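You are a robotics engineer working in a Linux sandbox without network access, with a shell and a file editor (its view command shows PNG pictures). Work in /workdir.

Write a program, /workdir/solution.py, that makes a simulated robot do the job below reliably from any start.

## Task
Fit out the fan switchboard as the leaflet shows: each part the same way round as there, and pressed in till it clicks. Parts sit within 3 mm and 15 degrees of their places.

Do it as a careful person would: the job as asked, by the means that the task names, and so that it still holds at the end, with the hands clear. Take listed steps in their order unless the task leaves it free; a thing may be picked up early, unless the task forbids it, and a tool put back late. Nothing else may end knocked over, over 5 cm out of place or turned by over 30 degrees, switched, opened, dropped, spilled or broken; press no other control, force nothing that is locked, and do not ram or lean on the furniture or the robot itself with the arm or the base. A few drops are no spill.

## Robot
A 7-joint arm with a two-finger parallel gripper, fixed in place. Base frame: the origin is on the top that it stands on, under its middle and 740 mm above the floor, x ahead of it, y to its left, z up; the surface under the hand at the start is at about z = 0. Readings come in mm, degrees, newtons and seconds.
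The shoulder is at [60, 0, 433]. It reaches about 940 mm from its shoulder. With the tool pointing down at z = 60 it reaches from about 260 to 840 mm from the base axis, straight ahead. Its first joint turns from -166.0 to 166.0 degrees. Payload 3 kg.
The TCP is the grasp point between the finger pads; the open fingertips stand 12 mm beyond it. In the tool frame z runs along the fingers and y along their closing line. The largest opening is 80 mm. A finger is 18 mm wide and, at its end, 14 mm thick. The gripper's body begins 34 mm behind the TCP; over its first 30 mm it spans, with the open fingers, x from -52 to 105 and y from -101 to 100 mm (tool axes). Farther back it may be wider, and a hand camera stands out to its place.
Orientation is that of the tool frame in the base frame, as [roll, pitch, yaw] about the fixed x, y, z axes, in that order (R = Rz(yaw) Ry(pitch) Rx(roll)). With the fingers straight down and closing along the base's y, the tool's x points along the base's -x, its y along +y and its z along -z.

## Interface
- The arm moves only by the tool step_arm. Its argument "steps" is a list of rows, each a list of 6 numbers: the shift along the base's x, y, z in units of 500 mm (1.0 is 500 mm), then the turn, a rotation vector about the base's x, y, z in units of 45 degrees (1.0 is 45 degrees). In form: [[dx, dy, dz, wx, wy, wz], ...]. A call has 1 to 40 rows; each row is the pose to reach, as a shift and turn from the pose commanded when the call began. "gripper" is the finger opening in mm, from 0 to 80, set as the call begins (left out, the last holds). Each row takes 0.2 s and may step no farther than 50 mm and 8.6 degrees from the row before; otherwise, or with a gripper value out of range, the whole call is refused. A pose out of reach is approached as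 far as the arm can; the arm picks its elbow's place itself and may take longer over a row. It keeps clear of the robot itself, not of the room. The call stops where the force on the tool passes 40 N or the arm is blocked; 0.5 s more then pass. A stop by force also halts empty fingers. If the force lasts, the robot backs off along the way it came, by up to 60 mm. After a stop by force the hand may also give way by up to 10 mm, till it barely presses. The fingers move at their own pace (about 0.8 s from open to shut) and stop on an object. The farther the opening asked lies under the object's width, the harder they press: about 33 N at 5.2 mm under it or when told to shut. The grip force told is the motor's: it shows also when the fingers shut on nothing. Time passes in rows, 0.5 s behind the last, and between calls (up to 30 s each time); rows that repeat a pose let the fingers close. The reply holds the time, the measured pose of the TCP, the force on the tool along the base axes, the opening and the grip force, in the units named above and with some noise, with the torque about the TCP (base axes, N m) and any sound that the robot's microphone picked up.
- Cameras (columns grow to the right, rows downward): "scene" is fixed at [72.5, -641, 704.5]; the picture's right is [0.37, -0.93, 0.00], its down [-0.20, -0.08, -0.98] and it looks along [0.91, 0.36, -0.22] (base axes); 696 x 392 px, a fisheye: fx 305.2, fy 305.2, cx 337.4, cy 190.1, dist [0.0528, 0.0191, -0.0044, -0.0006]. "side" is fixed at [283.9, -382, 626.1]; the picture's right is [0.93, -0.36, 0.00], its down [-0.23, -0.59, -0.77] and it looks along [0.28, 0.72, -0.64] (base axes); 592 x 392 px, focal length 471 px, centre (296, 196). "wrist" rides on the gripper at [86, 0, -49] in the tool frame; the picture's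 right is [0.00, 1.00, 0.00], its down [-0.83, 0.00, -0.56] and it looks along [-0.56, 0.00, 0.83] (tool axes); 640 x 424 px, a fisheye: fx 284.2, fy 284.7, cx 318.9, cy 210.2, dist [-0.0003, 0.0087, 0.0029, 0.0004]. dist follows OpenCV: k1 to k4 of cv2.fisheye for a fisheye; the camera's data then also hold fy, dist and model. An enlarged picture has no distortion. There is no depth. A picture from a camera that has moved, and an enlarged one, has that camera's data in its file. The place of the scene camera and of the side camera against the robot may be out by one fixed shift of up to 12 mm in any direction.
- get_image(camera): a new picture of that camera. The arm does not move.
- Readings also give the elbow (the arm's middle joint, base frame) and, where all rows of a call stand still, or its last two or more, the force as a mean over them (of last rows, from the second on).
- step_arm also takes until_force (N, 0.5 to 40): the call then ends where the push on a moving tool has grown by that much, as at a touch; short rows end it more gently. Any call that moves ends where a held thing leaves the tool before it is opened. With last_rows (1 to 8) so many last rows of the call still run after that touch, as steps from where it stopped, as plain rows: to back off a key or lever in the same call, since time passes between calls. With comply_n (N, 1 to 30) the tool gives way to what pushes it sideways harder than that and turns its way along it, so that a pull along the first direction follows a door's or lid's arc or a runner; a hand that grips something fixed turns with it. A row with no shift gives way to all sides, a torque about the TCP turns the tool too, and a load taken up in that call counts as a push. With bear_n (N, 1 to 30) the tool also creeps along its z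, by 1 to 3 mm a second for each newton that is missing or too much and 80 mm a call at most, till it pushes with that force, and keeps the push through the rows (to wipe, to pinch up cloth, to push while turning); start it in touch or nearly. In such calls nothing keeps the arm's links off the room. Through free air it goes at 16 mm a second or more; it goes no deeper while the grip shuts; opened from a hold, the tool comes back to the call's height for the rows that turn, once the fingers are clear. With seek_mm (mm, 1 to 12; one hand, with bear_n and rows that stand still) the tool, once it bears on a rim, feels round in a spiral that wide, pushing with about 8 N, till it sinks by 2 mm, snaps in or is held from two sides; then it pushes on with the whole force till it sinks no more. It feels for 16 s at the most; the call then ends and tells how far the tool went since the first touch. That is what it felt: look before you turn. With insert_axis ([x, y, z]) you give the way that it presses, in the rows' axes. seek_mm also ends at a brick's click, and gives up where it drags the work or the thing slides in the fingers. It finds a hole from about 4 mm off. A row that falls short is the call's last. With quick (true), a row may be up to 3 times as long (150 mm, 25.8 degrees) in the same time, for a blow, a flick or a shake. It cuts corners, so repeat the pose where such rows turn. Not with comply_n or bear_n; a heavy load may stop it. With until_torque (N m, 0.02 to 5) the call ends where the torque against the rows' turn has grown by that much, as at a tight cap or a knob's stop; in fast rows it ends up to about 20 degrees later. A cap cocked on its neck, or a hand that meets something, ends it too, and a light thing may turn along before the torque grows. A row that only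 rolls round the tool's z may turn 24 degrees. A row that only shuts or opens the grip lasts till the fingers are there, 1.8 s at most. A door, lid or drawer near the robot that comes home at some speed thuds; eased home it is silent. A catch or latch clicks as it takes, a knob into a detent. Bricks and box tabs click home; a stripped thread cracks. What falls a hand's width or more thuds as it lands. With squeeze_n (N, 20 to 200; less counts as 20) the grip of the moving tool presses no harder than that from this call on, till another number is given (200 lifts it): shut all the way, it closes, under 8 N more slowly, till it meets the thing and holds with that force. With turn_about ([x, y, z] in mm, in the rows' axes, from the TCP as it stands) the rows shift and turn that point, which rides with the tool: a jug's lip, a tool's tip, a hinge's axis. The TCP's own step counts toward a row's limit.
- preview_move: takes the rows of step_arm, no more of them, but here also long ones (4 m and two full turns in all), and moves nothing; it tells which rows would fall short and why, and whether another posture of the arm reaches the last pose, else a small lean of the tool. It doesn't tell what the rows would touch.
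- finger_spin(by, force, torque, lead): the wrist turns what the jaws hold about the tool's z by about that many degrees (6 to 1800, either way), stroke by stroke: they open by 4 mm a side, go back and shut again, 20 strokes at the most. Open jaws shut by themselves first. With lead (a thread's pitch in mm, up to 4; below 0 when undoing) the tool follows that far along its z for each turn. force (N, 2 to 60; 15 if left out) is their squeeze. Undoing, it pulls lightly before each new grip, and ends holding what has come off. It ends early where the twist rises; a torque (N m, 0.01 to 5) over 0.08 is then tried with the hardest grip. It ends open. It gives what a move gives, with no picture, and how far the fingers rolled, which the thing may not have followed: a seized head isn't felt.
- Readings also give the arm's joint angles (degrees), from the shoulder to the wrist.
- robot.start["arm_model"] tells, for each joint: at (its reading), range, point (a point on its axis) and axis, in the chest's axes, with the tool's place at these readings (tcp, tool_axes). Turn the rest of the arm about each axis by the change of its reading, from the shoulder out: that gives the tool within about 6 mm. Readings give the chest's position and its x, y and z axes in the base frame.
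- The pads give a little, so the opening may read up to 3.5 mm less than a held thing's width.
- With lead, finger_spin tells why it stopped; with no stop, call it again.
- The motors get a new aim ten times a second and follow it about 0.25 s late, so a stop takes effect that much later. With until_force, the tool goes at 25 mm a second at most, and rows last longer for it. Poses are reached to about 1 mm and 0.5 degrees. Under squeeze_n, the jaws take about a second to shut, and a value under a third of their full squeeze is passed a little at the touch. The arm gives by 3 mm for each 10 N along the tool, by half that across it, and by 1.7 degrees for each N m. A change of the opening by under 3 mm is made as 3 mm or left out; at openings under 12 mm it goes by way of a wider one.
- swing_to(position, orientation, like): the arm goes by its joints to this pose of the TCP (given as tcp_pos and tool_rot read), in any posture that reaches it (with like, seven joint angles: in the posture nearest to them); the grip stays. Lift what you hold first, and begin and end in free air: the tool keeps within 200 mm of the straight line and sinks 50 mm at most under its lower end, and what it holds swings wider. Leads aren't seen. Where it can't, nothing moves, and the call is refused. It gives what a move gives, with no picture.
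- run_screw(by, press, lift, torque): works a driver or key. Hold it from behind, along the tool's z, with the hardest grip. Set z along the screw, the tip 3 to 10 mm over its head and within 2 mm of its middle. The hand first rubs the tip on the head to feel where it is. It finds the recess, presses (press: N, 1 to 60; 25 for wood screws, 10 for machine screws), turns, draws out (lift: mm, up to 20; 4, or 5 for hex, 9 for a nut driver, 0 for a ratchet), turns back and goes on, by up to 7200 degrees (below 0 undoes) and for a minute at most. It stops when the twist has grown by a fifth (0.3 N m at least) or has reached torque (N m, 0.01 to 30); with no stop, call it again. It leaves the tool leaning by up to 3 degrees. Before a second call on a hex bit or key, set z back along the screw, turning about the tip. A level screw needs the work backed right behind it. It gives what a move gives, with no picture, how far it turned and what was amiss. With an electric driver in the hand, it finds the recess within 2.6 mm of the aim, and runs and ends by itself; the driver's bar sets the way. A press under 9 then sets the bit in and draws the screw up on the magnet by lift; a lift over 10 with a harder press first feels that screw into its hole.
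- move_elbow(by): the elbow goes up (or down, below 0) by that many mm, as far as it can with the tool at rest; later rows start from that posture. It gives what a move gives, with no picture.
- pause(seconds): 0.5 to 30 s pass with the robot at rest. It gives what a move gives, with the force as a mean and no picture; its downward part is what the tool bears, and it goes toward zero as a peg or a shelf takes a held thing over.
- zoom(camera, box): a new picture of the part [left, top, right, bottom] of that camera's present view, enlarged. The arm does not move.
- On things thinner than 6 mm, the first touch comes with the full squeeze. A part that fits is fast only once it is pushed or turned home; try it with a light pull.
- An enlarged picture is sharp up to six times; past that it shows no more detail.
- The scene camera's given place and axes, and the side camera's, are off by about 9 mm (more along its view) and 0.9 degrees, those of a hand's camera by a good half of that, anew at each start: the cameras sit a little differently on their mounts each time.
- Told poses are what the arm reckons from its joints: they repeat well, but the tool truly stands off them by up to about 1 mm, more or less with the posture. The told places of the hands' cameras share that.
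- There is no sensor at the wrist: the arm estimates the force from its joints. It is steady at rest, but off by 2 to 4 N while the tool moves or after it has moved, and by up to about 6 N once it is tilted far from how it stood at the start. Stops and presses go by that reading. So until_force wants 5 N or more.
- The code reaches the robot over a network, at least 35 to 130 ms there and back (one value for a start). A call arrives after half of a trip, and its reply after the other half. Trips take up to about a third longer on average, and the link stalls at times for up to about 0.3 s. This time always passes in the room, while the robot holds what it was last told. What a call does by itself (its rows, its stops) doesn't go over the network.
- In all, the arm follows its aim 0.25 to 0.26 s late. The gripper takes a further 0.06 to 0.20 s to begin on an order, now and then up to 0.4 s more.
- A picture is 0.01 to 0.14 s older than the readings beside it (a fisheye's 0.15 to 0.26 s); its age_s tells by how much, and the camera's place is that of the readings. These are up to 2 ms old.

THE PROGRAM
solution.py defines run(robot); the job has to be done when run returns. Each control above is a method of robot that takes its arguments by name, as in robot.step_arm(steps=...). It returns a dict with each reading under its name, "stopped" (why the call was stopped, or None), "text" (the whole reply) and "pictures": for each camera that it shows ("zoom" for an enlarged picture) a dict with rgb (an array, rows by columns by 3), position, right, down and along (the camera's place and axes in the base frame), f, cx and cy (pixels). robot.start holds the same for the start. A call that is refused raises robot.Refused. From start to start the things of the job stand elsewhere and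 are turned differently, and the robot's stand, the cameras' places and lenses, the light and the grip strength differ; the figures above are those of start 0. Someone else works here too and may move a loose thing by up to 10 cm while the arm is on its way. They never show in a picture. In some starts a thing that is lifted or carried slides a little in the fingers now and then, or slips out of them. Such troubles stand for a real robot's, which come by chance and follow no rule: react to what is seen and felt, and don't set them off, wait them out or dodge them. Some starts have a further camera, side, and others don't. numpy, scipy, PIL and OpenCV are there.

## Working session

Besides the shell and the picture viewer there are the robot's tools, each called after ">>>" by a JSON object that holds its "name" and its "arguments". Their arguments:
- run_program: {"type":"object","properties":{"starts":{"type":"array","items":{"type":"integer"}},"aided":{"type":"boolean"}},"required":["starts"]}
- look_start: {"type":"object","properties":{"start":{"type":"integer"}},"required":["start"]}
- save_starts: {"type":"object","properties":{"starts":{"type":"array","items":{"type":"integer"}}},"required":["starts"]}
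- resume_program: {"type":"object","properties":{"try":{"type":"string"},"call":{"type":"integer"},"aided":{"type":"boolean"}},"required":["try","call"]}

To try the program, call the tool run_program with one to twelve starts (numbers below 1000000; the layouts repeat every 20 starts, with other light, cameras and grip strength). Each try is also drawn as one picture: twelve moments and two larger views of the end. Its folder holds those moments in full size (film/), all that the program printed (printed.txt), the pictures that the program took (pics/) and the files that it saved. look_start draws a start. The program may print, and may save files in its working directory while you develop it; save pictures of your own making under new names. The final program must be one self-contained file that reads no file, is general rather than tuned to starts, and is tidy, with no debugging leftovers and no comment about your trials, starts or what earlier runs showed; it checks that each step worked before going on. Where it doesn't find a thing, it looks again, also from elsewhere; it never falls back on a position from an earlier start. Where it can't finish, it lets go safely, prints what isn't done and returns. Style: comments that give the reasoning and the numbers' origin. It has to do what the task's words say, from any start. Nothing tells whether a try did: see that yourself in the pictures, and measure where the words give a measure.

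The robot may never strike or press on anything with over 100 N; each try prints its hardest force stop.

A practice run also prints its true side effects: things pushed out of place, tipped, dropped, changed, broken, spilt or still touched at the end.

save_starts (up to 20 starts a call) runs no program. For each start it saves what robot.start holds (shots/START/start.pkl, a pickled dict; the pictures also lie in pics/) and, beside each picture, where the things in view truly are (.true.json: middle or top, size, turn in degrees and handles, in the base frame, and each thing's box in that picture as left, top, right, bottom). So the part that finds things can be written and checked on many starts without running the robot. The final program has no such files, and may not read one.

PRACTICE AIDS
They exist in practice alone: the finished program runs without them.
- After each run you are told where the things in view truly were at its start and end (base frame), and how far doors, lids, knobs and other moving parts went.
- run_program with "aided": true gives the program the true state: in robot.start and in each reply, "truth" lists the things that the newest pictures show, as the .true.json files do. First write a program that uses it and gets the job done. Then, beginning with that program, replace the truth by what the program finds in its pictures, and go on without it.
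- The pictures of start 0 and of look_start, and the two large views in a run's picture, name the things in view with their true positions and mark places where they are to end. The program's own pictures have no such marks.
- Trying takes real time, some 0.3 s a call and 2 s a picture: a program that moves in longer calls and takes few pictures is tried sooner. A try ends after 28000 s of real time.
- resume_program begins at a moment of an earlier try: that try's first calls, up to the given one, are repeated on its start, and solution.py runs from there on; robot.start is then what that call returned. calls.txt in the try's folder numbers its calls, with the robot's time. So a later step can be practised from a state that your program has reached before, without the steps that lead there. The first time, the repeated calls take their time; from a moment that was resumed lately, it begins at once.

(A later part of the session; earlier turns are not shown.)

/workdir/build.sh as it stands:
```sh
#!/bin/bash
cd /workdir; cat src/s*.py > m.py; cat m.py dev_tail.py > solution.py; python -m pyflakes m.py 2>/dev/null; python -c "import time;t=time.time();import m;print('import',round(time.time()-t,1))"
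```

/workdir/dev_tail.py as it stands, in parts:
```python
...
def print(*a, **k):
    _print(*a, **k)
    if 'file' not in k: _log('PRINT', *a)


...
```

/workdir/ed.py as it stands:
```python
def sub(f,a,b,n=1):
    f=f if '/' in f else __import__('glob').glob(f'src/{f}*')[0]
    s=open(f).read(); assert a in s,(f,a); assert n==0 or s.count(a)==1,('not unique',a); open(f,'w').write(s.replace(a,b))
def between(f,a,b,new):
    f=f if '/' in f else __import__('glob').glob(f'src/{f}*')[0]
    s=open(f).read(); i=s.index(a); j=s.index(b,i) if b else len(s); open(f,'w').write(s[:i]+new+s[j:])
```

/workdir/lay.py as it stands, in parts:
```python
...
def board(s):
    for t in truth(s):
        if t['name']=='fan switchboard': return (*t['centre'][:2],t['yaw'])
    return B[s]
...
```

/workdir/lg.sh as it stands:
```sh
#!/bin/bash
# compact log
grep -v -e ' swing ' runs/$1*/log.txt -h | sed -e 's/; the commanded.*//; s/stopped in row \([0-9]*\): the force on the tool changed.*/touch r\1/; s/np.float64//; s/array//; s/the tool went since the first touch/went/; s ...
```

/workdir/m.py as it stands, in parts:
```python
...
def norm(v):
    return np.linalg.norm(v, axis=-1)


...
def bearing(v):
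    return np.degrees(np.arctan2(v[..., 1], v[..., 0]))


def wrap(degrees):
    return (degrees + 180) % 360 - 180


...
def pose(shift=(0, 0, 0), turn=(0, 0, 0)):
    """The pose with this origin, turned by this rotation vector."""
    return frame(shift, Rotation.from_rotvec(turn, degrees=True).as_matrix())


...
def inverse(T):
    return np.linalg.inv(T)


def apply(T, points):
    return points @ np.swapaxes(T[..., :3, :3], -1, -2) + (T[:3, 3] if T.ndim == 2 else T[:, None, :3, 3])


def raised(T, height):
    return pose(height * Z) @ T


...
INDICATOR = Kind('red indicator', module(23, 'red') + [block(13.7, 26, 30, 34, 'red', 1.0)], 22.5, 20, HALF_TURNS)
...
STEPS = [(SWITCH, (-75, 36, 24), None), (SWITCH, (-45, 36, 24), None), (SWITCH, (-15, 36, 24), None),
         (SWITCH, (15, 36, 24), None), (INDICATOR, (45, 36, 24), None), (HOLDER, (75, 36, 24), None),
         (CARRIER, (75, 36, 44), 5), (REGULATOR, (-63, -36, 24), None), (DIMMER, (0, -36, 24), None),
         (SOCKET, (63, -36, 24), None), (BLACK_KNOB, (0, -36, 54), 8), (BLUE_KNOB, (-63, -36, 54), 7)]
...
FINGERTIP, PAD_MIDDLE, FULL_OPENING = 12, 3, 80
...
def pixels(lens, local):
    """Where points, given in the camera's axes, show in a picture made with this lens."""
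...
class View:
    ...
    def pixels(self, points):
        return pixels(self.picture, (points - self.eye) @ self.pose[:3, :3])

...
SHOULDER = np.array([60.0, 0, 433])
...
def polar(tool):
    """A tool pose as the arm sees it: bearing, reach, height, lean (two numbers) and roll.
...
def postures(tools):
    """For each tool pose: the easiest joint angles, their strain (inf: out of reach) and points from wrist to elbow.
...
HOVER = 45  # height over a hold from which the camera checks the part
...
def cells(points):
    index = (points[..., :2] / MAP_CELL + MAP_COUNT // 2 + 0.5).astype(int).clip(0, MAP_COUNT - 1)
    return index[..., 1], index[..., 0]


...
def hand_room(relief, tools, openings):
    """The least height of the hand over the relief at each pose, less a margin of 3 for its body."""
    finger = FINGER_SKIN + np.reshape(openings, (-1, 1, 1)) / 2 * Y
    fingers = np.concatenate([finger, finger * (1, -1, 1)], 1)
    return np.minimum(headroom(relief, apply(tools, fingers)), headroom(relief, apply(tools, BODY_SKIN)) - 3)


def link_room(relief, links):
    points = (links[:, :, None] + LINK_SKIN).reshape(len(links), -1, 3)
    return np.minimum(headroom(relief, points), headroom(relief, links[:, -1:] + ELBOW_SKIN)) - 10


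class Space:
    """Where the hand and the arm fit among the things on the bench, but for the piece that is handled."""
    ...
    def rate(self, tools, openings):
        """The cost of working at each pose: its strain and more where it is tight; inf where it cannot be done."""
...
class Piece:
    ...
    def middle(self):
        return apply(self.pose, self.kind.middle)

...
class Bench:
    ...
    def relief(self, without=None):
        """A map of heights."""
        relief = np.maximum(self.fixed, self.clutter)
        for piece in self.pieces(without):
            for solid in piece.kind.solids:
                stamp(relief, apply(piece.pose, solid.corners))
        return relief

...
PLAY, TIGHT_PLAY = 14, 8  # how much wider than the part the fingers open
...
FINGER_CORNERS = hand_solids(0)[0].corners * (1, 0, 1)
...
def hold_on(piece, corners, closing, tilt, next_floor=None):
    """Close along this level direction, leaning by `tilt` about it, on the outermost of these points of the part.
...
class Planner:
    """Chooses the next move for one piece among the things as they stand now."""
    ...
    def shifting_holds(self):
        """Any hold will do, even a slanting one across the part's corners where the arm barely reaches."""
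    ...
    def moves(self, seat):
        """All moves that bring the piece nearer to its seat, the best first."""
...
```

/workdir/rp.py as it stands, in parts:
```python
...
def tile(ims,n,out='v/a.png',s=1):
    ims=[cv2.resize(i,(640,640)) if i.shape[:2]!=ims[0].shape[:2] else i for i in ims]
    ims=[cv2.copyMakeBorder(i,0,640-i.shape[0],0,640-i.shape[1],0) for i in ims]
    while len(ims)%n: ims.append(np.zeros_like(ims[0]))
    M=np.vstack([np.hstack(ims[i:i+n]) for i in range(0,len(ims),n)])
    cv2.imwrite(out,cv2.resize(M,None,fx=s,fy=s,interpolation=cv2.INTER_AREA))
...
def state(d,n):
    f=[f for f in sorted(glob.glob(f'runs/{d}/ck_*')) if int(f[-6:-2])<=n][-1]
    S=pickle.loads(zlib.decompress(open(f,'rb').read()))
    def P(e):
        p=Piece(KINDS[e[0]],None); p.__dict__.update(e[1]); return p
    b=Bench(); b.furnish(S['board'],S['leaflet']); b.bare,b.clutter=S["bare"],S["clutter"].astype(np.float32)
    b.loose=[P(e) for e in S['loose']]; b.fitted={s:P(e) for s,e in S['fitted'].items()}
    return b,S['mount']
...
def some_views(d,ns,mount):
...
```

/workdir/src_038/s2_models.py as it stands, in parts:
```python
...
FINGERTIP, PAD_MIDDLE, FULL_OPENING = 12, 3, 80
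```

```bash
cd /workdir; cat src/s4_arm.py; sed -n 1,175p src/s1_geometry.py
```

```text
# ---------------------------------------------------------------- the arm
# Link lengths and joint ranges are those of robot.start["arm_model"], the ranges less 2 degrees.

SHOULDER = np.array([60.0, 0, 433])
UPPER_ARM, FOREARM, ELBOW_JOG, WRIST_JOG, HAND_LENGTH = 316, 384, 82.5, 88, 207
JOINT_RANGES = np.array([(-164, 164), (-99, 99), (-164, 164), (6, 174), (-164, 164), (-33, 179), (-209, 119)])
STRAIGHT_DOWN = pose(turn=180 * Y)
MAST_SIDE = 90  # past this bearing the arm comes near the camera mast on its own stand
GIVE = 0.3      # mm for each newton along the tool
TOUCH = 8       # the force reading is off by up to 6 N, so only this much is surely a touch


def polar(tool):
    """A tool pose as the arm sees it: bearing, reach, height, lean (two numbers) and roll.

    Roll is 0 with the camera toward the robot and runs with the last joint, so it is cut where
    that joint's range has its gap. Blending these numbers never winds the wrist into its stop.
    """
    offset = tool[:3, 3] - SHOULDER
    axes = pose(turn=-bearing(offset) * Z) @ tool
    lean = tipping(-Z, axes[:3, 2])
    x = (pose(turn=-lean) @ axes)[:3, 0]
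    roll = wrap(np.degrees(np.arctan2(x[1], -x[0])) + 45) - 45
    return np.array([bearing(offset), norm(offset[:2]), tool[2, 3], lean[0], lean[1], roll])


def from_polar(numbers):
    around, reach, height, lean_x, lean_y, roll = numbers
    return (pose((*SHOULDER[:2], 0), around * Z) @ pose((reach, 0, height), (lean_x, lean_y, 0))
            @ STRAIGHT_DOWN @ pose(turn=roll * Z))


def tool_at(joints):
    """The tool's pose at these joint angles."""
    offsets = [SHOULDER, 0 * Z, UPPER_ARM * Z, ELBOW_JOG * X,
               FOREARM * Z - ELBOW_JOG * X, 0 * Z, HAND_LENGTH * Z - WRIST_JOG * X]
    return np.linalg.multi_dot([pose(offset, angle * axis) for offset, angle, axis in zip(offsets, joints, (Z, Y) * 4)])


def swung(v, axis, angle):
    cos, sin = np.cos(angle)[..., None], np.sin(angle)[..., None]
    return v * cos + np.cross(axis, v) * sin + axis * dot(axis, v)[..., None] * (1 - cos)


def angle_about(a, b, axis):
    return np.arctan2(dot(np.cross(a, b), axis), dot(a, b))


def postures(tools):
    """For each tool pose: the easiest joint angles, their strain (inf: out of reach) and points from wrist to elbow.

    With the last joint set, the other six follow in closed form. Strain grows as the elbow leaves
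    the upright plane, the forearm twists or a joint nears its stop; the robot's own choice of
    posture follows the unstrained ones.
    """
    rolls = np.array([polar(tool)[5] for tool in tools])
    q7 = np.radians(rolls[:, None] + np.repeat(np.arange(-90, 91, 2.5), 2))
    branch = np.resize([1, -1], q7.shape[1])
    x, y, z, tcp = (tools[:, None, :3, k] for k in range(4))
    jog = y * np.sin(q7)[..., None] - x * np.cos(q7)[..., None]
    wrist = tcp - HAND_LENGTH * z - WRIST_JOG * jog
    span, line = norm(wrist - SHOULDER), unit(wrist - SHOULDER)
    upper, fore = np.hypot(UPPER_ARM, ELBOW_JOG), np.hypot(FOREARM, ELBOW_JOG)
    upper_skew, fore_skew = np.arctan2(ELBOW_JOG, UPPER_ARM), np.arctan2(ELBOW_JOG, FOREARM)
    with np.errstate(invalid='ignore', divide='ignore'):
        q4 = np.arccos((span ** 2 - upper ** 2 - fore ** 2) / (2 * upper * fore)) + upper_skew + fore_skew
        splay = np.arccos((span ** 2 + fore ** 2 - upper ** 2) / (2 * span * fore)) + fore_skew
        ahead, aside = dot(z, line), dot(jog, line)
        q6 = np.arctan2(aside, ahead) + branch * np.arccos(np.cos(splay) / np.hypot(ahead, aside))
        q6 = (q6 + np.pi / 2) % (2 * np.pi) - np.pi / 2
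        fore_axis = z * np.cos(q6)[..., None] + jog * np.sin(q6)[..., None]
        elbow_axis = unit(np.cross(line, fore_axis))
        upper_axis = swung(fore_axis, elbow_axis, -q4)
        sign = np.sign(dot(np.cross(Z, upper_axis), elbow_axis))
        q1 = np.arctan2(sign * upper_axis[..., 1], sign * upper_axis[..., 0])
        q2 = sign * np.arccos(upper_axis[..., 2].clip(-1, 1))
        q3 = angle_about(heading(np.degrees(q1) + 90), elbow_axis, upper_axis)
        q5 = angle_about(elbow_axis, np.cross(jog, z), fore_axis)
        joints = np.degrees(np.stack([q1, q2, q3, q4, q5, q6, q7], -1))
        margin = np.minimum(joints - JOINT_RANGES[:, 0], JOINT_RANGES[:, 1] - joints)
        strain = (joints[..., 2] / 40) ** 2 + (joints[..., 4] / 70) ** 2 + ((15 - margin).clip(0) ** 2).sum(-1) / 100
        strain = np.where((margin.min(-1) > 0) & (strain < 6), strain, np.inf)
    best = np.arange(len(tools)), strain.argmin(1)
    wrist, jog, fore_axis = wrist[best], jog[best], np.nan_to_num(fore_axis[best])
    elbow = wrist - FOREARM * fore_axis + ELBOW_JOG * np.cross(np.nan_to_num(elbow_axis[best]), fore_axis)
    bulge = 60 * np.cross(jog, z[:, 0])  # the forearm holds the wrist from one side
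    flange = wrist + WRIST_JOG * jog
    # While the hand rolls, the robot may swing the wrist round it by up to 60 degrees from this posture.
    links = ([flange + swung(wrist + bulge - flange, z[:, 0], np.radians(swing)) for swing in range(-60, 61, 30)]
             + [flange, wrist + bulge - 120 * fore_axis]
             + [wrist - way * fore_axis for way in (0, 90, 180, 270, FOREARM)] + [elbow])
    return joints[best], strain[best], np.stack(links, 1)


def between(start, goal, step, turn=7.0):
    """Poses on the straight way to the goal, at most `step` mm and `turn` degrees apart."""
    shift, rotation = difference(start, goal)
    count = int(max(norm(shift) / step, norm(rotation) / turn)) + 1
    return [frame(start[:3, 3] + shift * s, pose(turn=rotation * s)[:3, :3] @ start[:3, :3])
            for s in np.arange(1, count + 1) / count]


class Arm:
    """The robot's controls, in terms of poses."""

    def __init__(self, robot):
        self.robot, self.reading = robot, robot.start
        self.lens = robot.start['pictures']['wrist']
        self.camera = inverse(self.tool) @ camera_pose(self.lens)
        self.mount = np.eye(4)
        self.clicked = False  # set when the microphone hears a part snap home

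    @property
    def tool(self):
        axes = Rotation.from_euler('xyz', self.reading['tool_rot'], degrees=True).as_matrix()
        return frame(self.reading['tcp_pos'], axes)

    @property
    def opening(self):
        return self.reading['width']

    @property
    def pinches(self):
        """Whether the fingers press on something other than each other."""
        return self.opening > 6 and self.reading['finger_force'] > 5

    def rows(self, poses):
        tool, rows, last = self.tool, [], np.zeros(3)
        for T in poses:
            shift, turn = difference(tool, T)
            # Past half a turn the rotation vector must grow on rather than flip.
            last = min(turn, turn - 360 * unit(turn), key=lambda option: norm(option - last))
            rows.append(np.r_[shift / 500, last / 45].round(6).tolist())
        return rows

    def call(self, control, **arguments):
        try:
            return getattr(self.robot, control)(**arguments)
        except self.robot.Refused as refusal:
            raise Setback(f'{control} was refused: {refusal}') from refusal

    def step(self, poses, **options):
        self.reading = self.call('step_arm', steps=self.rows(poses), **options)
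        self.clicked |= 'snap' in self.reading['text']
        return self.reading['stopped']

    def wait(self, rows=2, **options):
        return self.step([self.tool] * rows, **options)

    def move(self, waypoints, step=35, **options):
        """Go through the waypoints and come to rest, so that a picture may follow."""
        poses = [self.tool]
        for waypoint in waypoints:
            poses += between(poses[-1], waypoint, step)
        poses = poses[1:] + poses[-1:]
        while poses:
            # A call takes 40 rows, and its rotation vectors must stay well under half a turn.
            count = 1 + len(list(itertools.takewhile(lambda T: norm(difference(self.tool, T)[1]) < 110, poses[:39])))
            stopped = self.step(poses[:count], **options)
            if stopped:
                raise (Slip if 'left the tool' in stopped else Setback)('the arm ' + stopped.split(';')[0])
            poses = poses[count:]
        shift, turn = difference(self.tool, waypoints[-1])
        if norm(shift) > 15 or norm(turn) > 4:
            raise Setback('the arm fell short of its goal')

    def feel(self, goal):
        """Creep straight to the goal, but stop at a touch and ease off. Gives the way that was left."""
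        if not self.step([*between(self.tool, goal, 5), goal], until_force=TOUCH):
            return 0.0
        left = norm(difference(self.tool, goal)[0])
        self.ease()
        return left

    def ease(self):
        """Rise by as much as the arm has given way, so that it no longer presses down."""
        self.step([raised(self.tool, GIVE * max(0, self.reading['wrist_force'][2]))] * 2)

    def swing(self, tool, joints):
        self.reading = self.call(
            'swing_to', position=tool[:3, 3].tolist(), like=[float(angle) for angle in joints],
            orientation=Rotation.from_matrix(tool[:3, :3]).as_euler('xyz', degrees=True).tolist())

    def unhook(self):
        """Free a forearm that reaches round the far side of the robot's camera mast, at (-160, 170) and 980 tall.

        The arm unfolds away from the mast, stands up straight, turns to the front and comes down there.
        """
        q1, q2, q3, q4, *wrist = self.reading['joint angles']
        if polar(self.tool)[0] > MAST_SIDE and self.reading['elbow'][0] < -80:
            for joints in ((q1, q2, q3, q4 - 40, *wrist), (q1, -25, q3, 40, 0, 70, 0),
                           (70, -25, 0, 40, 0, 70, 0), (70, -20, 0, 110, 0, 60, 0)):
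                self.swing(tool_at(joints), joints)

    def unwind(self, tolerance):
        """As the wrist rolls, the elbow drifts aside; swing it back to the posture that the plans assume."""
        drift = abs(postures(self.tool[None])[0][0] - self.reading['joint angles']).max()
        if not drift > tolerance:
            return
        # By the arm's model the tool sags by up to drift^2 / 85 mm on the way.
        above = raised(self.tool, min(drift ** 2 / 85, 60))
        joints, strain, _ = postures(above[None])
        if strain[0] < 1.5:
            self.step(between(self.tool, above, 35))
            with contextlib.suppress(Setback):
                self.swing(self.tool, joints[0])

    def follow(self, route, goal, then, cramped, **options):
        """Follow a route and sink to the goal, leg by leg, while the robot expects to get there and on to `then`.

        The elbow drifts by up to 0.8 mm for each degree that a leg turns, so near a wall the legs are short.
        """
        turn, tolerance = (45, 6) if cramped else (150, 20)
        legs = np.array_split(route, 1 + int(abs(polar(route[-1]) - polar(route[0]))[[0, 3, 4, 5]].sum() / turn))
        for leg in legs:
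            if not self.reaches([*leg, goal, *then] if leg is legs[-1] else leg):
                return False
            # The repeated pose lets the lagging arm reach the corner instead of cutting it.
            self.move([leg[0], *leg], **options)
            self.unwind(tolerance)
        self.move([goal])
        return True

    def reaches(self, waypoints):
        """Whether the robot itself expects to follow these waypoints from where it stands."""
        spaced = waypoints[::-1][::len(waypoints) // 40 + 1][::-1]
        try:
            return 'fall short' not in self.robot.preview_move(steps=self.rows(spaced))['text']
        except self.robot.Refused:
            return False

    def look(self, spot=None, radius=None):
        """The wrist camera's whole picture, or an enlarged one of what lies within `radius` of the spot."""
        if spot is None:
            picture = self.call('get_image', camera='wrist')['pictures']['wrist']
        else:
            local = apply(inverse(self.tool @ self.mount @ self.camera), spot)
            size = np.array(self.lens['rgb'].shape[1::-1])
            half = int(np.clip(self.lens['f'] * radius / norm(local), 40, 190))
            middle = pixels(self.lens, local).clip(half, size - half).astype(int)
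            box = [*(middle - half).tolist(), *(middle + half).tolist()]
            picture = self.call('zoom', camera='wrist', box=box)['pictures']['zoom']
        # The camera's told place stands a millimetre or two off the tool's; all is measured from the tool.
        return View({**picture, 'position': apply(self.tool, self.camera[:3, 3])}, self.tool, self.opening, self.mount)


"""Fit out the fan switchboard as its leaflet shows.

Only the wrist camera is used. The board is found first and serves to calibrate
that camera; then the bench is searched for the parts. A part that lies on its
side is stood up on a free spot, taken again from above, lined up with its seat
in one picture that shows both, and pressed in till it clicks.

Lengths are in mm, angles in degrees, forces in N. A pose is a 4 x 4 matrix, in
the robot's base frame unless said otherwise.
"""
import contextlib
import itertools
from collections import Counter

import cv2
import numpy as np
from scipy import fft, ndimage
from scipy.spatial import ConvexHull
from scipy.spatial.transform import Rotation


class Setback(Exception):
    """A step did not work out; the caller looks again and tries anew."""


class Slip(Setback):
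    """The part has slid in the fingers, or out of them."""


# ---------------------------------------------------------------- geometry

X, Y, Z = np.eye(3)


def dot(a, b):
    return np.sum(a * b, -1)


def norm(v):
    return np.linalg.norm(v, axis=-1)


def unit(v):
    v = np.asarray(v, float)
    return v / np.maximum(norm(v), 1e-12)[..., None]


def heading(degrees):
    """The level unit vector (or vectors) at this bearing."""
    a = np.radians(degrees)
    return np.stack([np.cos(a), np.sin(a), 0 * a], -1)


def bearing(v):
    return np.degrees(np.arctan2(v[..., 1], v[..., 0]))


def wrap(degrees):
    return (degrees + 180) % 360 - 180


def frame(origin, axes):
    T = np.eye(4)
    T[:3, :3], T[:3, 3] = axes, origin
    return T


def pose(shift=(0, 0, 0), turn=(0, 0, 0)):
    """The pose with this origin, turned by this rotation vector."""
    return frame(shift, Rotation.from_rotvec(turn, degrees=True).as_matrix())


def turn_of(T):
    return Rotation.from_matrix(T[..., :3, :3]).as_rotvec(degrees=True)


def inverse(T):
    return np.linalg.inv(T)


def apply(T, points):
    return points @ np.swapaxes(T[..., :3, :3], -1, -2) + (T[:3, 3] if T.ndim == 2 else T[:, None, :3, 3])


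def raised(T, height):
    return pose(height * Z) @ T


def difference(a, b):
    """The shift and the rotation vector that lead from pose a to pose b."""
    return b[:3, 3] - a[:3, 3], turn_of(b @ inverse(a))


def tipping(a, b):
    """The shortest rotation vector that turns direction a into direction b."""
    axis = np.cross(a, b)
    angle = np.degrees(np.arctan2(norm(axis), a @ b))
    return (unit(axis) if norm(axis) > 1e-9 else Y) * angle


class Solid:
    """A convex body of one colour: the hull of `core`, rounded off by `fillet`."""

    def __init__(self, core, colour=None, fillet=0.0):
        core = np.array(core, float)
        self.core, self.colour, self.fillet = core, colour, fillet
        low, high = core.min(0), core.max(0)
        self.corners = core + fillet * (2 * core - low - high) / (high - low)
        self.span = low[2] - fillet, high[2] + fillet
        hull = ConvexHull(core)
        self.volume = hull.volume
        self.planes = np.unique(hull.equations.round(5), axis=0)
        self.faces = []
        for plane in self.planes:
            face = self.corners[abs(core @ plane[:3] + plane[3]) < 0.01]
            spokes = face - face.mean(0)
            angles = np.arctan2(np.cross(spokes[0], spokes) @ plane[:3], spokes @ spokes[0])
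            self.faces.append(face[np.argsort(angles)])
        normals = hull.equations[:, :3]
        self.edges = np.array([
            (core[triangle[k - 1]], core[triangle[k - 2]], normals[i], normals[j])
            for i, triangle in enumerate(hull.simplices) for k, j in enumerate(hull.neighbors[i])
            if j > i and normals[i] @ normals[j] < 0.9999])

    def shifted(self, by):
        return Solid(self.core + by, self.colour, self.fillet)

    def hides(self, points, eye, margin=0.0):
        """Whether the sight line from the eye to each point runs through the solid."""
        outside = points @ self.planes[:, :3].T + self.planes[:, 3] - 0.7 * self.fillet - margin + 0.02
        rate = (eye - points) @ self.planes[:, :3].T
        crossing = -outside / np.where(rate == 0, 1e-9, rate)
        return np.where(rate < 0, crossing, 0).max(1).clip(0) < np.where(rate >= 0, crossing, 1).min(1)


def block(width, length, bottom, top, colour=None, fillet=0.0, at=(0, 0)):
    return Solid([(at[0] + a * (width / 2 - fillet), at[1] + b * (length / 2 - fillet), z)
                  for a in (-1, 1) for b in (-1, 1) for z in (bottom + fillet, top - fillet)], colour, fillet)


def plug(width, length, height, chamfer, chamfer_height, colour):
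    """A block whose lower edges are chamfered, to lead it into its hole."""
    return Solid([(a * (width / 2 - inset), b * (length / 2 - inset), z) for a in (-1, 1) for b in (-1, 1)
                  for inset, z in ((chamfer, 0), (0, chamfer_height), (0, height))], colour)


def drum(diameter, bottom, top, colour=None, fillet=0.0, at=(0, 0), sides=24):
    ring = heading(np.arange(sides) * 360 / sides) * (diameter / 2 - fillet)
    return Solid([(at[0] + x, at[1] + y, z) for x, y, _ in ring for z in (bottom + fillet, top - fillet)],
                 colour, fillet)


def outline(solids, eye, spacing):
    """Points on the outlines and sharp creases that the eye sees, and the ways across those lines."""
    points, across = [], []
    for solid in solids:
        start, end, left, right = solid.edges.transpose(1, 0, 2)
        sight = unit(eye - start)
        left_seen, right_seen = dot(left, sight) > 0, dot(right, sight) > 0
        crease = left_seen & (dot(left, right) < 0.85) & (solid.fillet < 0.4)
        side = np.cross(end - start, sight)
        counts = np.maximum(1, norm(side) // spacing).astype(int) * ((left_seen != right_seen) | crease)
        edge = np.repeat(np.arange(len(counts)), counts)
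        along = (np.arange(len(edge)) - (np.cumsum(counts) - counts)[edge] + 0.5) / counts[edge]
        outward = (unit(side) * np.where(dot(side, left + right) > 0, 1, -1)[:, None])[edge]
        spots = start[edge] + (end - start)[edge] * along[:, None] + solid.fillet * outward
        seen = np.ones(len(edge), bool)
        for other in solids:
            if other is not solid:
                seen &= ~other.hides(spots, eye)
        points.append(spots[seen])
        across.append(outward[seen])
    return np.vstack(points), np.vstack(across)
```

```bash
cd /workdir; ./lg.sh 033_start2043 | grep -n -A8 -e 'survey' -e 'red indicator' | head -70; ls runs/038_start3043 | head -40
```

```text
5: scan 62 [412. 560.] + ['white switch [363. 644. 11.] up0.1', 'red indicator [490. 711. 11.] up0.1', 'white switch [375. 693. 11.] up0.1', 'ivory fuse holder [272. 611. 11.] up0.1'] - []
6- scan 66 [412. 790.] + [] - []
7- scan 70 [142. 790.] + ['white switch [236. 730. 11.] up0.1', 'green fuse carrier [158. 794. 8.] up-0.0'] - []
8- scan 74 [112. 560.] + ['white switch [ 47. 580. 11.] up0.1'] - []
9:survey 74 [282.5 449.8 0. ] up1.00 y0 mount [-1.7 8.1 -3.7] [-0.8 0.2 -0.6] 12 parts leaflet [568.7 393.7 0. ] up1.00 y-5
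10-== 74 t132 step 0 white switch [ 32.9 575.5 9. ] up0.12 y-74
11- confirm 78 [ 0.1 0.2 -0.2] [-0. -0.1 -0.1] [0.94, 0.91, 0.94]
12- take 82 [ 90. 583. 16. 43. 12. 74.] w 45.0 reads 45.1 cost 1.4
13- put 96 [ 90. 576. 73. 0. 38. -180.]
14-== 96 t169 step 0 white switch [ 60. 572. 0.] up1.00 y180
15- confirm 100 [ 0.3 -0.2 -0.2] [ 0. 0.2 -0.8] [0.96, 0.95, 0.78]
16- take 104 [ 90. 572. 34. 0. 0. -179.] w 45.0 reads 44.0 cost 0.0
17- seat [ 0.2 0.3 -0.3] [ 0. -0. -0.] [0.92]
--
74:== 295 t520 step 4 red indicator [502.3 717.3 9. ] up0.12 y-64
75- confirm 301 [0.5 0.1 0.2] [-0.1 0.1 -0.1] [0.81, 0.98, 0.98]
76- take 305 [ 59. 825. 16. -24. -26. 43.] w 46.5 reads 46.2 cost 5.8
77- put 341 [ 89. 578. 62. 6. 35. -170.]
78:== 341 t577 step 4 red indicator [ 75.6 557.9 9.1] up0.12 y178
79- confirm 345 [-0.1 0.8 -1.9] [ 0.3 0.1 -0. ] [0.98, 1.0, 1.0]
80- take 349 [ 88. 583. 17. 0. 30. -180.] w 45.0 reads 45.1 cost 1.0
81- put 359 [ 89. 511. 73. -27. 46. -30.]
82:== 359 t603 step 4 red indicator [ 68. 508. 0.] up1.00 y29
83- confirm 363 [-1. -0. -0.6] [0. 0.5 0.9] [1.0, 0.99, 0.99]
84- take 367 [ 89. 509. 34. 0. 0. -31.] w 45.0 reads 44.0 cost 0.0
85- seat [ 0.1 -0.4 -0.2] [ 0. 0. -0.1] [0.92]
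86- line_up 371 in hand [ 0.3 -0.2 -0. ] [-0. -0.8 -0.1] [0.92, 0.93] home [-0.2 0.2 44.8] [-0.2 -0.6 0.1]
87- call 373 t 625.0 {'until_force': 8} [318.8, 404.7, 63.8] F [-1.3, -0.7, 0.5] w 44.0 touch r6
88- call 375 t 634.0 {'bear_n': 30, 'seek_mm': 3} [319.5, 403.7, 57.6] F [0.8, 1.0, 1.5] w 44.0 went: [0.6, -1.0, -6.3]|heard: snap|sank
89- press 376 True [ 0.5 -1.3 0.7] [ 0.2 -0.1 -0.2] F [0.7, 1.1, 0.5]
90- seat [1.1 1.2 0. ] [ 0. 0. -0.] [0.92]
calls.pkl
calls.txt
ck_0072.z
ck_0093.z
ck_0123.z
ck_0144.z
ck_0163.z
ck_0193.z
ck_0212.z
ck_0241.z
ck_0258.z
ck_0279.z
ck_0308.z
ck_0315.z
ck_0326.z
ck_0359.z
ck_0370.z
ck_0399.z
ck_0410.z
ck_0443.z
ck_0450.z
ck_0469.z
ck_0496.z
ck_0518.z
ck_0545.z
ck_0568.z
ck_0595.z
ck_0627.z
ck_0648.z
ck_0676.z
ck_0704.z
ck_0966.z
ck_0981.z
ck_1013.z
ck_1044.z
ck_1055.z
ck_1064.z
ck_1075.z
ck_1084.z
ck_1095.z
```

```bash
cd /workdir; cat > e50.py <<'E'
from rp import *
import sys
b,mount=state('038_start3043',308)
p=[p for p in b.loose if p.kind is INDICATOR][0]
print(p.pose[:3,3],p.middle,bearing(p.pose[:3,2]),bearing(p.middle-SHOULDER),norm((p.middle-SHOULDER)[:2]))
print(p.pose)
for q in b.loose: print(q.kind.name,q.middle)
sp=Space(b,p)
R=b.relief()
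im=np.clip(R,0,255).astype(np.uint8)
im=cv2.applyColorMap((np.sqrt(im/255.)*255).astype(np.uint8),cv2.COLORMAP_JET)
c=cells(p.middle)
cv2.imwrite('v/a.png',cv2.resize(im[c[0]-200:c[0]+200,c[1]-200:c[1]+200][::-1],None,fx=2,fy=2,interpolation=cv2.INTER_NEAREST))
pl=Planner(b,p)
hs=pl.shifting_holds()
print(len(hs))
for h in hs[:10]: print(polar(h.tool),h.width,h.cost)
# why
piece=p
level = [(bearing(axis), cost) for axis, cost in zip(piece.pose[:3, :3].T, (0.3, 0, 1.2)) if abs(axis[2]) < 0.3]
print(level)
for way in range(0,360,10):
    row=''
    for tilt in range(-60,61,3):
        T,w=hold_on(p,p.corners,way,tilt)
        fits=hand_room(sp.near,T[None],w+8)[0]>1
        _,s,l=postures(T[None]); s2=postures(raised(T[None],HOVER))[1]
        lr=link_room(sp.near,l)[0]>0
        row+= ('.' if not np.isfinite(s[0]) else 'h' if not fits else 'u' if not np.isfinite(s2[0]) else 'l' if not lr else str(int(max(s[0],s2[0]))))
    print(f'{way:4d} {w:5.1f} {row}')
E
python e50.py; ls -d looks* start* shots 2>/dev/null | head; ls tries 2>/dev/null | tail -3; ls
```

```text
[503.48 719.82   8.96] [490.92 713.51  10.63] -153.33938581275783 58.87055755422159 833.5367165778005
[[ -0.11   0.45  -0.89 503.48]
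 [ -0.05  -0.89  -0.45 719.82]
 [ -0.99  -0.     0.12   8.96]
 [  0.     0.     0.     1.  ]]
grey dimmer [141.86 389.83  10.66]
blue regulator knob [153.85 257.89   7.92]
black dimmer knob [173.98  92.66   8.01]
white socket [326.25 270.3   13.53]
cream fan regulator [410.19 310.96  13.52]
red indicator [490.92 713.51  10.63]
ivory fuse holder [272.22 611.01  10.76]
green fuse carrier [158.   796.05   7.89]
0
[(np.float64(-63.34070345100359), 0), (np.float64(-153.33938581275783), 1.2)]
   0  46.9 .........................................
  10  42.9 .........................................
  20  38.9 .........................................
  30  37.3 .........................................
  40  41.7 .........................................
  50  45.5 .........................................
  60  49.1 .........................................
  70  51.1 .........................................
  80  51.6 .........................................
  90  50.7 .........................................
 100  48.6 .........................................
 110  46.2 hhhhhhhhhhh..............................
 120  45.7 .hhhhhhhhhhhh............................
 130  47.6 ..hhhhhhhhhhh............................
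 140  50.2 ..hhhhhhhhhhh............................
 150  51.5 ..hhhhhhhhhhh............................
 160  51.5 ..hhhhhhhhhhh............................
 170  49.9 .hhhhhhhhhh0.............................
 180  46.9 hhhhhhhhhhh..............................
 190  42.9 hhhhhhhhh................................
 200  38.9 .........................................
 210  37.3 .........................................
 220  41.7 .........................................
 230  45.5 .........................................
 240  49.1 .........................................
 250  51.1 .........................................
 260  51.6 .........................................
 270  50.7 .........................................
 280  48.6 .........................................
 290  46.2 ..............................hhhhhhllhhh
 300  45.7 ............................hhhhhhhhhhhhh
 310  47.6 ............................hhhhhhhhhhhh.
 320  50.2 ............................hhhhhhhhhhh..
 330  51.5 ............................hhhhhhhhhhh..
 340  51.5 ............................hhhhhhhhhh...
 350  49.9 .............................2hhhhh......
shots
start0
base.py
build.sh
dev_tail.py
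drops.txt
e1.py
e10.py
e11.py
e12.py
e13.py
e2.py
e20.py
e21.py
e22.py
e23.py
e24.py
e25.py
e26.py
e27.py
e28.py
e29.py
e3.py
e30.py
e31.py
e32.py
e33.py
e34.py
e35.py
e36.py
e37.py
e38.py
e39.py
e4.py
e40.py
e41.py
e42.py
e43.py
e44.py
e45.py
e46.py
e5.py
e50.py
e6.py
e7.py
e8.py
e9.py
ed.py
fitlib.py
geo.py
kin.py
lay.py
lg.sh
m.py
o1.txt
o2.txt
old
p1.py
p10.py
p2.py
p3.py
p4.py
p5.py
p6.py
p7.py
p8.py
p9.py
pics
plan_a.txt
plan_b.txt
rp.py
runs
shapes_fit.py
sheet.py
shots
sm.py
solution.py
src
src_015
src_017
src_020
src_021
src_022
src_023
src_032
src_038
start0
t1.py
t2.py
t2a.txt
t2b.txt
t2c.txt
t_board.py
t_col.py
t_hand.py
t_marks.py
t_plan.py
t_route.py
t_scan.py
t_sh.py
tr.py
tr_a.txt
tr_b.txt
v
views.pkl
zchk.py
```

View /workdir/v/a.png

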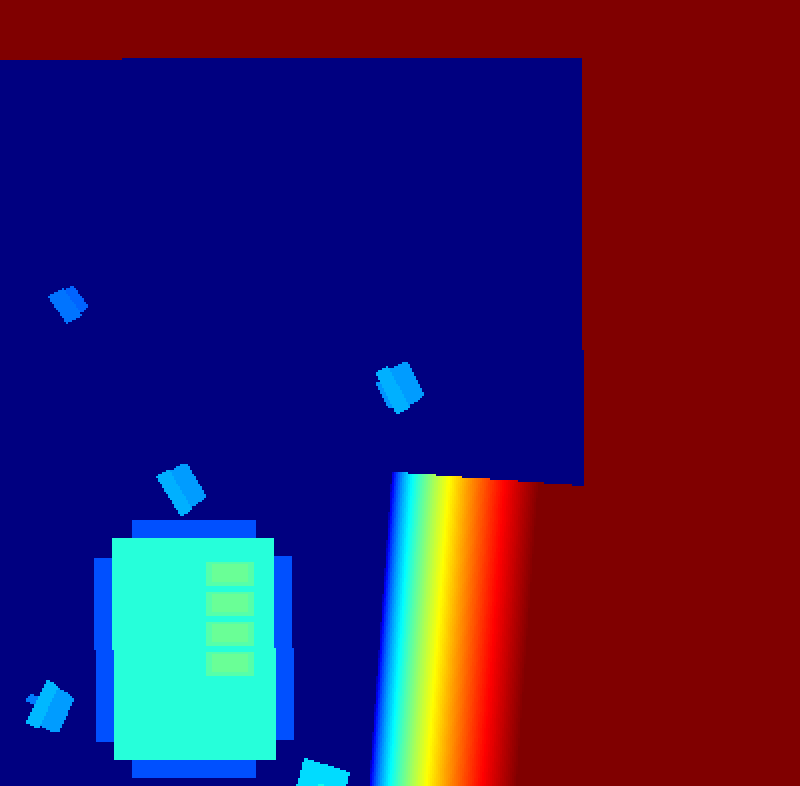

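```bash
cd /workdir; sed -n 1,135p src/s2_models.py | grep -n -e LEAFLET -e HAND_BODY -e STAND -e PAD_MIDDLE -A3 | head -70; cat > e51.py <<'E'
from rp import *
import sys,time
b,mount=state('038_start3043',308)
p=[p for p in b.loose if p.kind is INDICATOR][0]
sp=Space(b,p)
for side,aside in ((0,0),(0,5),(0,10),(8,0),(8,10),(15,0)):
    L=[]
    for way in range(0,360,5):
        for tilt in np.arange(-54,55,2):
            T,w=hold_on(p,p.corners,way,tilt)
            for s in {side,-side}:
                for a in {aside,-aside}:
                    U=T@pose(a*Y)@pose(PAD_MIDDLE*Z,s*X)@pose(-PAD_MIDDLE*Z)
                    o=min(80,w+8+2*abs(a))
                    low=min(apply(U,FINGER_CORNERS+k*(o/2+14)*Y)[:,2].min() for k in(1,-1))
                    U=raised(U,max(0,3-low))
                    L.append((U,o,way,tilt,s,a))
    t=time.time()
    c=sp.rate(np.array([l[0] for l in L]),np.array([l[1] for l in L]))
    ok=np.flatnonzero(np.isfinite(c)); ok=ok[np.argsort(c[ok])]
    print(side,aside,len(L),len(ok),round(time.time()-t,1),[(L[k][2:],round(c[k],1)) for k in ok[:8]])
E
python e51.py 2>&1 | sed 's/np.int64//g; s/np.float64//g'
```

```text
110:LEAFLET_WIDTH, LEAFLET_DEPTH, LEAFLET_HEIGHT, LEAFLET_SLOPE = 420, 193, 265, np.tan(np.radians(60))
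111:LEAFLET = Solid([(x, y, z) for x in (-LEAFLET_WIDTH / 2, LEAFLET_WIDTH / 2)
112:                 for y, z in ((0, 0), (LEAFLET_DEPTH, 0), (LEAFLET_HEIGHT / LEAFLET_SLOPE, LEAFLET_HEIGHT))])
113-
114-# In the base frame: the plate that the robot stands on, the pedestal under it and the robot's column.
115:STAND = [block(345, 347, 68, 100, at=(-22.5, 48.5)), drum(250, 0, 68, sides=12), drum(210, 100, 480, sides=12)]
116-
117-
118-def hand_solids(opening):
--
123:    return fingers + HAND_BODY
124-
125-
126:HAND_BODY = [
127-    Solid([(a * x, b * 101, z) for a in (-1, 1) for b in (-1, 1)
128-           for x, z in ((18, -34), (21, -45), (27, -90), (31, -100))]),
129-    block(24, 25, -86, -49, at=(-40, 0)),
--
133:FINGERTIP, PAD_MIDDLE, FULL_OPENING = 12, 3, 80
134-
135-
0 0 3960 9 1.4 [((170, (-26), 0, 0), (1.9)), ((285, (42), 0, 0), (3.6)), ((285, (40), 0, 0), (3.6)), ((285, (38), 0, 0), (3.7)), ((350, (26), 0, 0), (3.9)), ((105, (-36), 0, 0), (3.9)), ((285, (36), 0, 0), (3.9)), ((355, (30), 0, 0), (7.8))]
0 5 7920 20 3.1 [((170, (-28), 0, 5), (1.4)), ((170, (-26), 0, 5), (1.6)), ((170, (-24), 0, 5), (2.1)), ((350, (28), 0, -5), (3.1)), ((350, (26), 0, -5), (3.2)), ((285, (42), 0, 5), (3.3)), ((285, (44), 0, 5), (3.4)), ((290, (42), 0, -5), (3.4))]
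0 10 7920 25 2.4 [((170, (-28), 0, 10), (1.3)), ((170, (-26), 0, 10), (1.4)), ((175, (-28), 0, 10), (1.4)), ((175, (-26), 0, 10), (1.6)), ((170, (-24), 0, 10), (1.6)), ((350, (28), 0, -10), (2.8)), ((350, (26), 0, -10), (2.8)), ((350, (24), 0, -10), (3.1))]
8 0 7920 66 2.7 [((175, (-22), 8, 0), (0.6)), ((175, (-30), 8, 0), (1.2)), ((175, (-28), 8, 0), (1.2)), ((175, (-26), 8, 0), (1.2)), ((170, (-24), 8, 0), (1.2)), ((175, (-24), 8, 0), (1.3)), ((350, (24), -8, 0), (1.4)), ((180, (-22), 8, 0), (1.4))]
8 10 15840 201 6.0 [((180, (-22), 8, 10), (0.1)), ((175, (-24), 8, 10), (0.1)), ((175, (-22), 8, 10), (0.1)), ((180, (-20), 8, 10), (0.1)), ((175, (-20), 8, 10), (0.3)), ((170, (-20), 8, 10), (0.3)), ((180, (-18), 8, 10), (0.3)), ((350, (20), -8, -10), (0.4))]
15 0 7920 196 3.1 [((180, (-22), 15, 0), (0.1)), ((180, (-20), 15, 0), (0.1)), ((175, (-22), 15, 0), (0.1)), ((355, (22), -15, 0), (0.2)), ((180, (-18), 15, 0), (0.2)), ((175, (-20), 15, 0), (0.2)), ((355, (20), -15, 0), (0.3)), ((170, (-20), 15, 0), (0.3))]
```

```bash
cd /workdir; cat > e52.py <<'E'
from rp import *
import sys,time
b,mount=state('038_start3043',308)
p=[p for p in b.loose if p.kind is INDICATOR][0]
sp=Space(b,p); P0=p.pose.copy(); c0=p.middle
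rng=np.random.default_rng(0)
res=[]
for trial in range(24):
    d=np.r_[rng.uniform(-25,25,2),0] if trial>=8 else np.r_[rng.uniform(-6,6,2),0]
    yaw=rng.uniform(0,360) if trial>=8 else 0
    p.pose=pose(c0+d,yaw*Z)@pose(-c0)@P0
    base=[(hold_on(p,p.corners,way,tilt)) for way in np.arange(0,360,5) for tilt in np.arange(-45,46,3)]
    out=[]
    old=Planner(b,p).shifting_holds()
    for side,aside in ((0,0),(0,10),(6,10)):
        L=[]
        for T,w in base:
            for k in {np.sign(aside),-np.sign(aside)}:
                a=k*min(aside,(72-w)/2)
                U=T@pose(a*Y)@pose(PAD_MIDDLE*Z,k*side*X)@pose(-PAD_MIDDLE*Z)
                o=w+8+2*abs(a)
                U=raised(U,(o/2+14)*np.sin(np.radians(side)))
                L.append((U,o))
        c=sp.rate(np.array([l[0] for l in L]),np.array([l[1] for l in L]))
        out.append((int(np.isfinite(c).sum()),round(float(c.min()),1)))
    print(d[:2].round(),round(yaw),round(norm((p.middle-SHOULDER)[:2])),'old',len(old),round(old[0].cost,1) if old else None,out,flush=True)
E
python e52.py
```

```text
[ 2. -3.] 0 832 old 0 None [(3, 3.5), (14, 1.4), (70, 0.2)]
[-6. -6.] 0 826 old 10 4.0 [(19, 1.5), (58, 0.4), (145, 0.0)]
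[4. 5.] 0 840 old 0 None [(1, 5.6), (6, 1.7), (36, 0.7)]
[1. 3.] 0 837 old 1 6.5 [(2, 4.2), (13, 1.4), (63, 0.3)]
[1. 5.] 0 838 old 1 7.0 [(2, 4.6), (14, 1.5), (62, 0.3)]
[ 4. -6.] 0 830 old 0 None [(5, 3.6), (16, 1.3), (72, 0.5)]
[ 4. -6.] 0 831 old 0 None [(4, 3.9), (13, 1.4), (67, 0.2)]
[ 3. -4.] 0 832 old 0 None [(4, 2.2), (12, 1.3), (69, 0.2)]
[18.  2.] 108 845 old 0 None [(0, inf), (0, inf), (1, 4.1)]
[ -4. -24.] 45 811 old 18 6.3 [(33, 0.4), (34, 0.5), (157, 0.0)]
[9. 7.] 222 844 old 0 None [(0, inf), (0, inf), (7, 2.8)]
[-6. 25.] 353 852 old 0 None [(0, inf), (2, 4.9), (21, 2.8)]
[9. 8.] 248 845 old 0 None [(0, inf), (0, inf), (11, 1.6)]
[ -6. -18.] 260 815 old 14 3.2 [(27, 0.4), (73, 0.4), (155, 0.0)]
[ 1. -9.] 175 826 old 3 6.9 [(1, 7.6), (8, 1.7), (51, 0.2)]
[19. 22.] 129 862 old 0 None [(0, inf), (0, inf), (0, inf)]
[ 4. -9.] 214 828 old 0 None [(1, 7.3), (9, 1.8), (48, 0.4)]
[-8. -5.] 320 825 old 13 2.9 [(16, 1.3), (53, 0.2), (159, 0.0)]
[-14.   6.] 30 832 old 8 4.3 [(22, 1.3), (56, 0.2), (169, 0.0)]
[17. 14.] 86 854 old 0 None [(0, inf), (0, inf), (0, inf)]
[ 19. -22.] 121 825 old 0 None [(0, inf), (0, inf), (3, 1.4)]
[-17.  -2.] 287 822 old 20 5.1 [(48, 0.3), (115, 0.1), (242, 0.0)]
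[-13. -22.] 146 807 old 27 4.1 [(55, 0.2), (65, 0.1), (166, 0.0)]
[-15. -20.] 209 808 old 19 4.6 [(63, 0.3), (145, 0.1), (273, 0.0)]
```

```bash
cd /workdir; cp -r src src_039pre; python - <<'E'
from ed import sub
sub('s6','''    """A way to take a piece: the tool's pose, the width between the pads, and how awkward it is."""

    def __init__(self, piece, tool, width, cost):
        self.tool, self.width, self.cost = tool, width, cost
        self.opening = min(width + PLAY, FULL_OPENING)
        self.held = inverse(tool) @ piece.pose  # the part in the tool's frame
''','''    """A way to take a piece: the tool's pose, the width between the pads, and how awkward it is.

    To make room, the hand may edge to one side (1 or -1): it stands up to 10 off the part and leans by 6,
    which dips one finger by 5. As the fingers close, they draw the part to their middle.
    """

    def __init__(self, piece, tool, width, cost, side):
        off = abs(side) * np.clip((FULL_OPENING - TIGHT_PLAY - width) / 2, 0, 10)
        tool = raised(tool, 5 * abs(side))
        self.tool, self.width, self.cost = tool @ pose(side * off * Y, side * 6 * X), width, cost + 1.5 * abs(side)
        self.opening, self.least_opening = (min(width + 2 * off + play, FULL_OPENING) for play in (PLAY, TIGHT_PLAY))
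        self.held = inverse(tool) @ piece.pose  # the part in the tool's frame
''')
sub('s6','''next_floor=None, points=None):''','''next_floor=None, points=None, sides=(0,)):''')
sub('s6','''cost + (tilt / 60) ** 2)
                 for closing, cost in closings for tilt in tilts]''','''cost + (tilt / 60) ** 2, side)
                 for closing, cost in closings for tilt in tilts for side in sides]''')
sub('s6','''[hold.width + TIGHT_PLAY for hold in holds]) + 1.5''','''[hold.least_opening for hold in holds]) + 1.5''')
sub('s6','''hold.opening = hold.width + TIGHT_PLAY
''','''hold.opening = hold.least_opening
''')
sub('s6','''        slanting = [(way + off, cost + 1.5 + abs(off) / 15) for way, cost in square[:4]
                    for off in (-45, -30, -20, -10, 10, 20, 30)]
        holds = self.holds(piece, square, range(-50, 51, 5))
        if not holds or holds[0].cost > 2.5:
            holds = sorted(holds + self.holds(piece, slanting, range(-45, 46, 3)), key=lambda hold: hold.cost)
        return holds
''','''        slanting = [(way, 1.5 + min(cost + abs(wrap(way - other)) / 15 for other, cost in square))
                    for way in square[0][0] + np.arange(0, 360, 7.5)]
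        holds = self.holds(piece, square, range(-50, 51, 5))
        for good_enough, sides in ((2.5, [0]), (5, [1, -1])):
            if not holds or holds[0].cost > good_enough:
                holds += self.holds(piece, slanting, range(-45, 46, 3), sides=sides)
                holds.sort(key=lambda hold: hold.cost)
        return holds
''')
E
./build.sh; awk 'length>120' m.py; cat > e53.py <<'E'
from rp import *
import time
b,mount=state('038_start3043',308)
p=[p for p in b.loose if p.kind is INDICATOR][0]
t=time.time(); mv=Planner(b,p).moves(b.board@pose(STEPS[4][1])); print(time.time()-t,len(mv))
for h in list(dict.fromkeys(m.hold for m in mv))[:6]: print(polar(h.tool),h.width,h.opening,round(h.cost,1),round(bearing(h.tool[:3,1])),h.tool[2,1].round(2))
E
python e53.py; ./lg.sh 038_start3043 | grep -n -i -e 'black' | head -20
```

```text
import 0.5
6.294979572296143 40
[ 59.21 821.42  21.48  14.33 -20.11 131.32] 39.25817249886734 73.25817249886734 5.6 17 0.1
[  59.93  828.11   20.96  -30.16  -33.82 -144.24] 45.0046452224513 79.0046452224513 6.0 -68 0.07
[  58.5   822.2    21.52  -20.62  -22.53 -127.27] 50.00875832472832 80 6.2 -83 -0.09
[ 58.5  822.2   21.52 -20.62 -22.53  52.73] 50.00875832472843 80 6.2 97 0.09
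2: scan 44 [154. 120.] + ['black dimmer knob [174. 93. 8.] up1.0'] - []
183:== 704 t1125 step 10 black dimmer knob [174. 92.7 0. ] up1.00 y90
184: fallen 712 black dimmer knob 25 None
185: SETBACK 712 in confirm the black dimmer knob is not where it was
186:PRINT Step 11: the black dimmer knob is not where it was.
187: fallen 725 black dimmer knob 25 None
188: fallen 725 black dimmer knob 25 None
189: fallen 725 black dimmer knob 25 None
190: fallen 725 black dimmer knob 25 None
192: fallen 731 black dimmer knob 25 None
193: fallen 731 black dimmer knob 25 None
194: fallen 731 black dimmer knob 25 None
195: fallen 731 black dimmer knob 25 None
196: fallen 731 black dimmer knob 25 None
198: fallen 737 black dimmer knob 25 None
199: fallen 737 black dimmer knob 25 None
201: fallen 743 black dimmer knob 25 None
202: fallen 743 black dimmer knob 25 None
203: fallen 743 black dimmer knob 25 None
204: fallen 743 black dimmer knob 25 None
```

```bash
cd /workdir; cat > e54.py <<'E'
from rp import *
b,mount=state('038_start3043',704)
V=some_views('038_start3043',[44,712,725,731,737,743],mount)
ims=[]
for n,v in V.items():
    im=(255*(v.picture['rgb'][:,:,::-1]/255.)**(1/1.3)).astype(np.uint8).copy()
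    for P,c in (((174,93,8),(0,255,255)),((129,70,8),(0,0,255))):
        u=v.pixels(np.array([P],float))[0]; cv2.circle(im,(int(u[0]),int(u[1])),22,c,1)
    ims.append(im); print(n,v.eye)
tile(ims,3,s=.7)
E
python e54.py; sed -n '704,716p' runs/038_start3043/calls.txt | cut -c1-200
```

```text
44 [305.77 274.01 313.48]
712 [140.66  86.22 156.49]
725 [362.48 203.59 314.03]
731 [362.54 203.73 314.03]
737 [305.71 274.22 313.57]
743 [384.39 152.78 317.99]
704 1125.5 s zoom
705 1128.8 s preview_move
706 1132.6 s step_arm
707 1132.7 s preview_move
708 1136.5 s step_arm
709 1136.7 s preview_move
710 1140.2 s step_arm
711 1141.4 s step_arm
712 1141.6 s zoom
713 1143.1 s step_arm
714 1144.1 s step_arm
715 1145.5 s step_arm
716 1146.1 s preview_move
```

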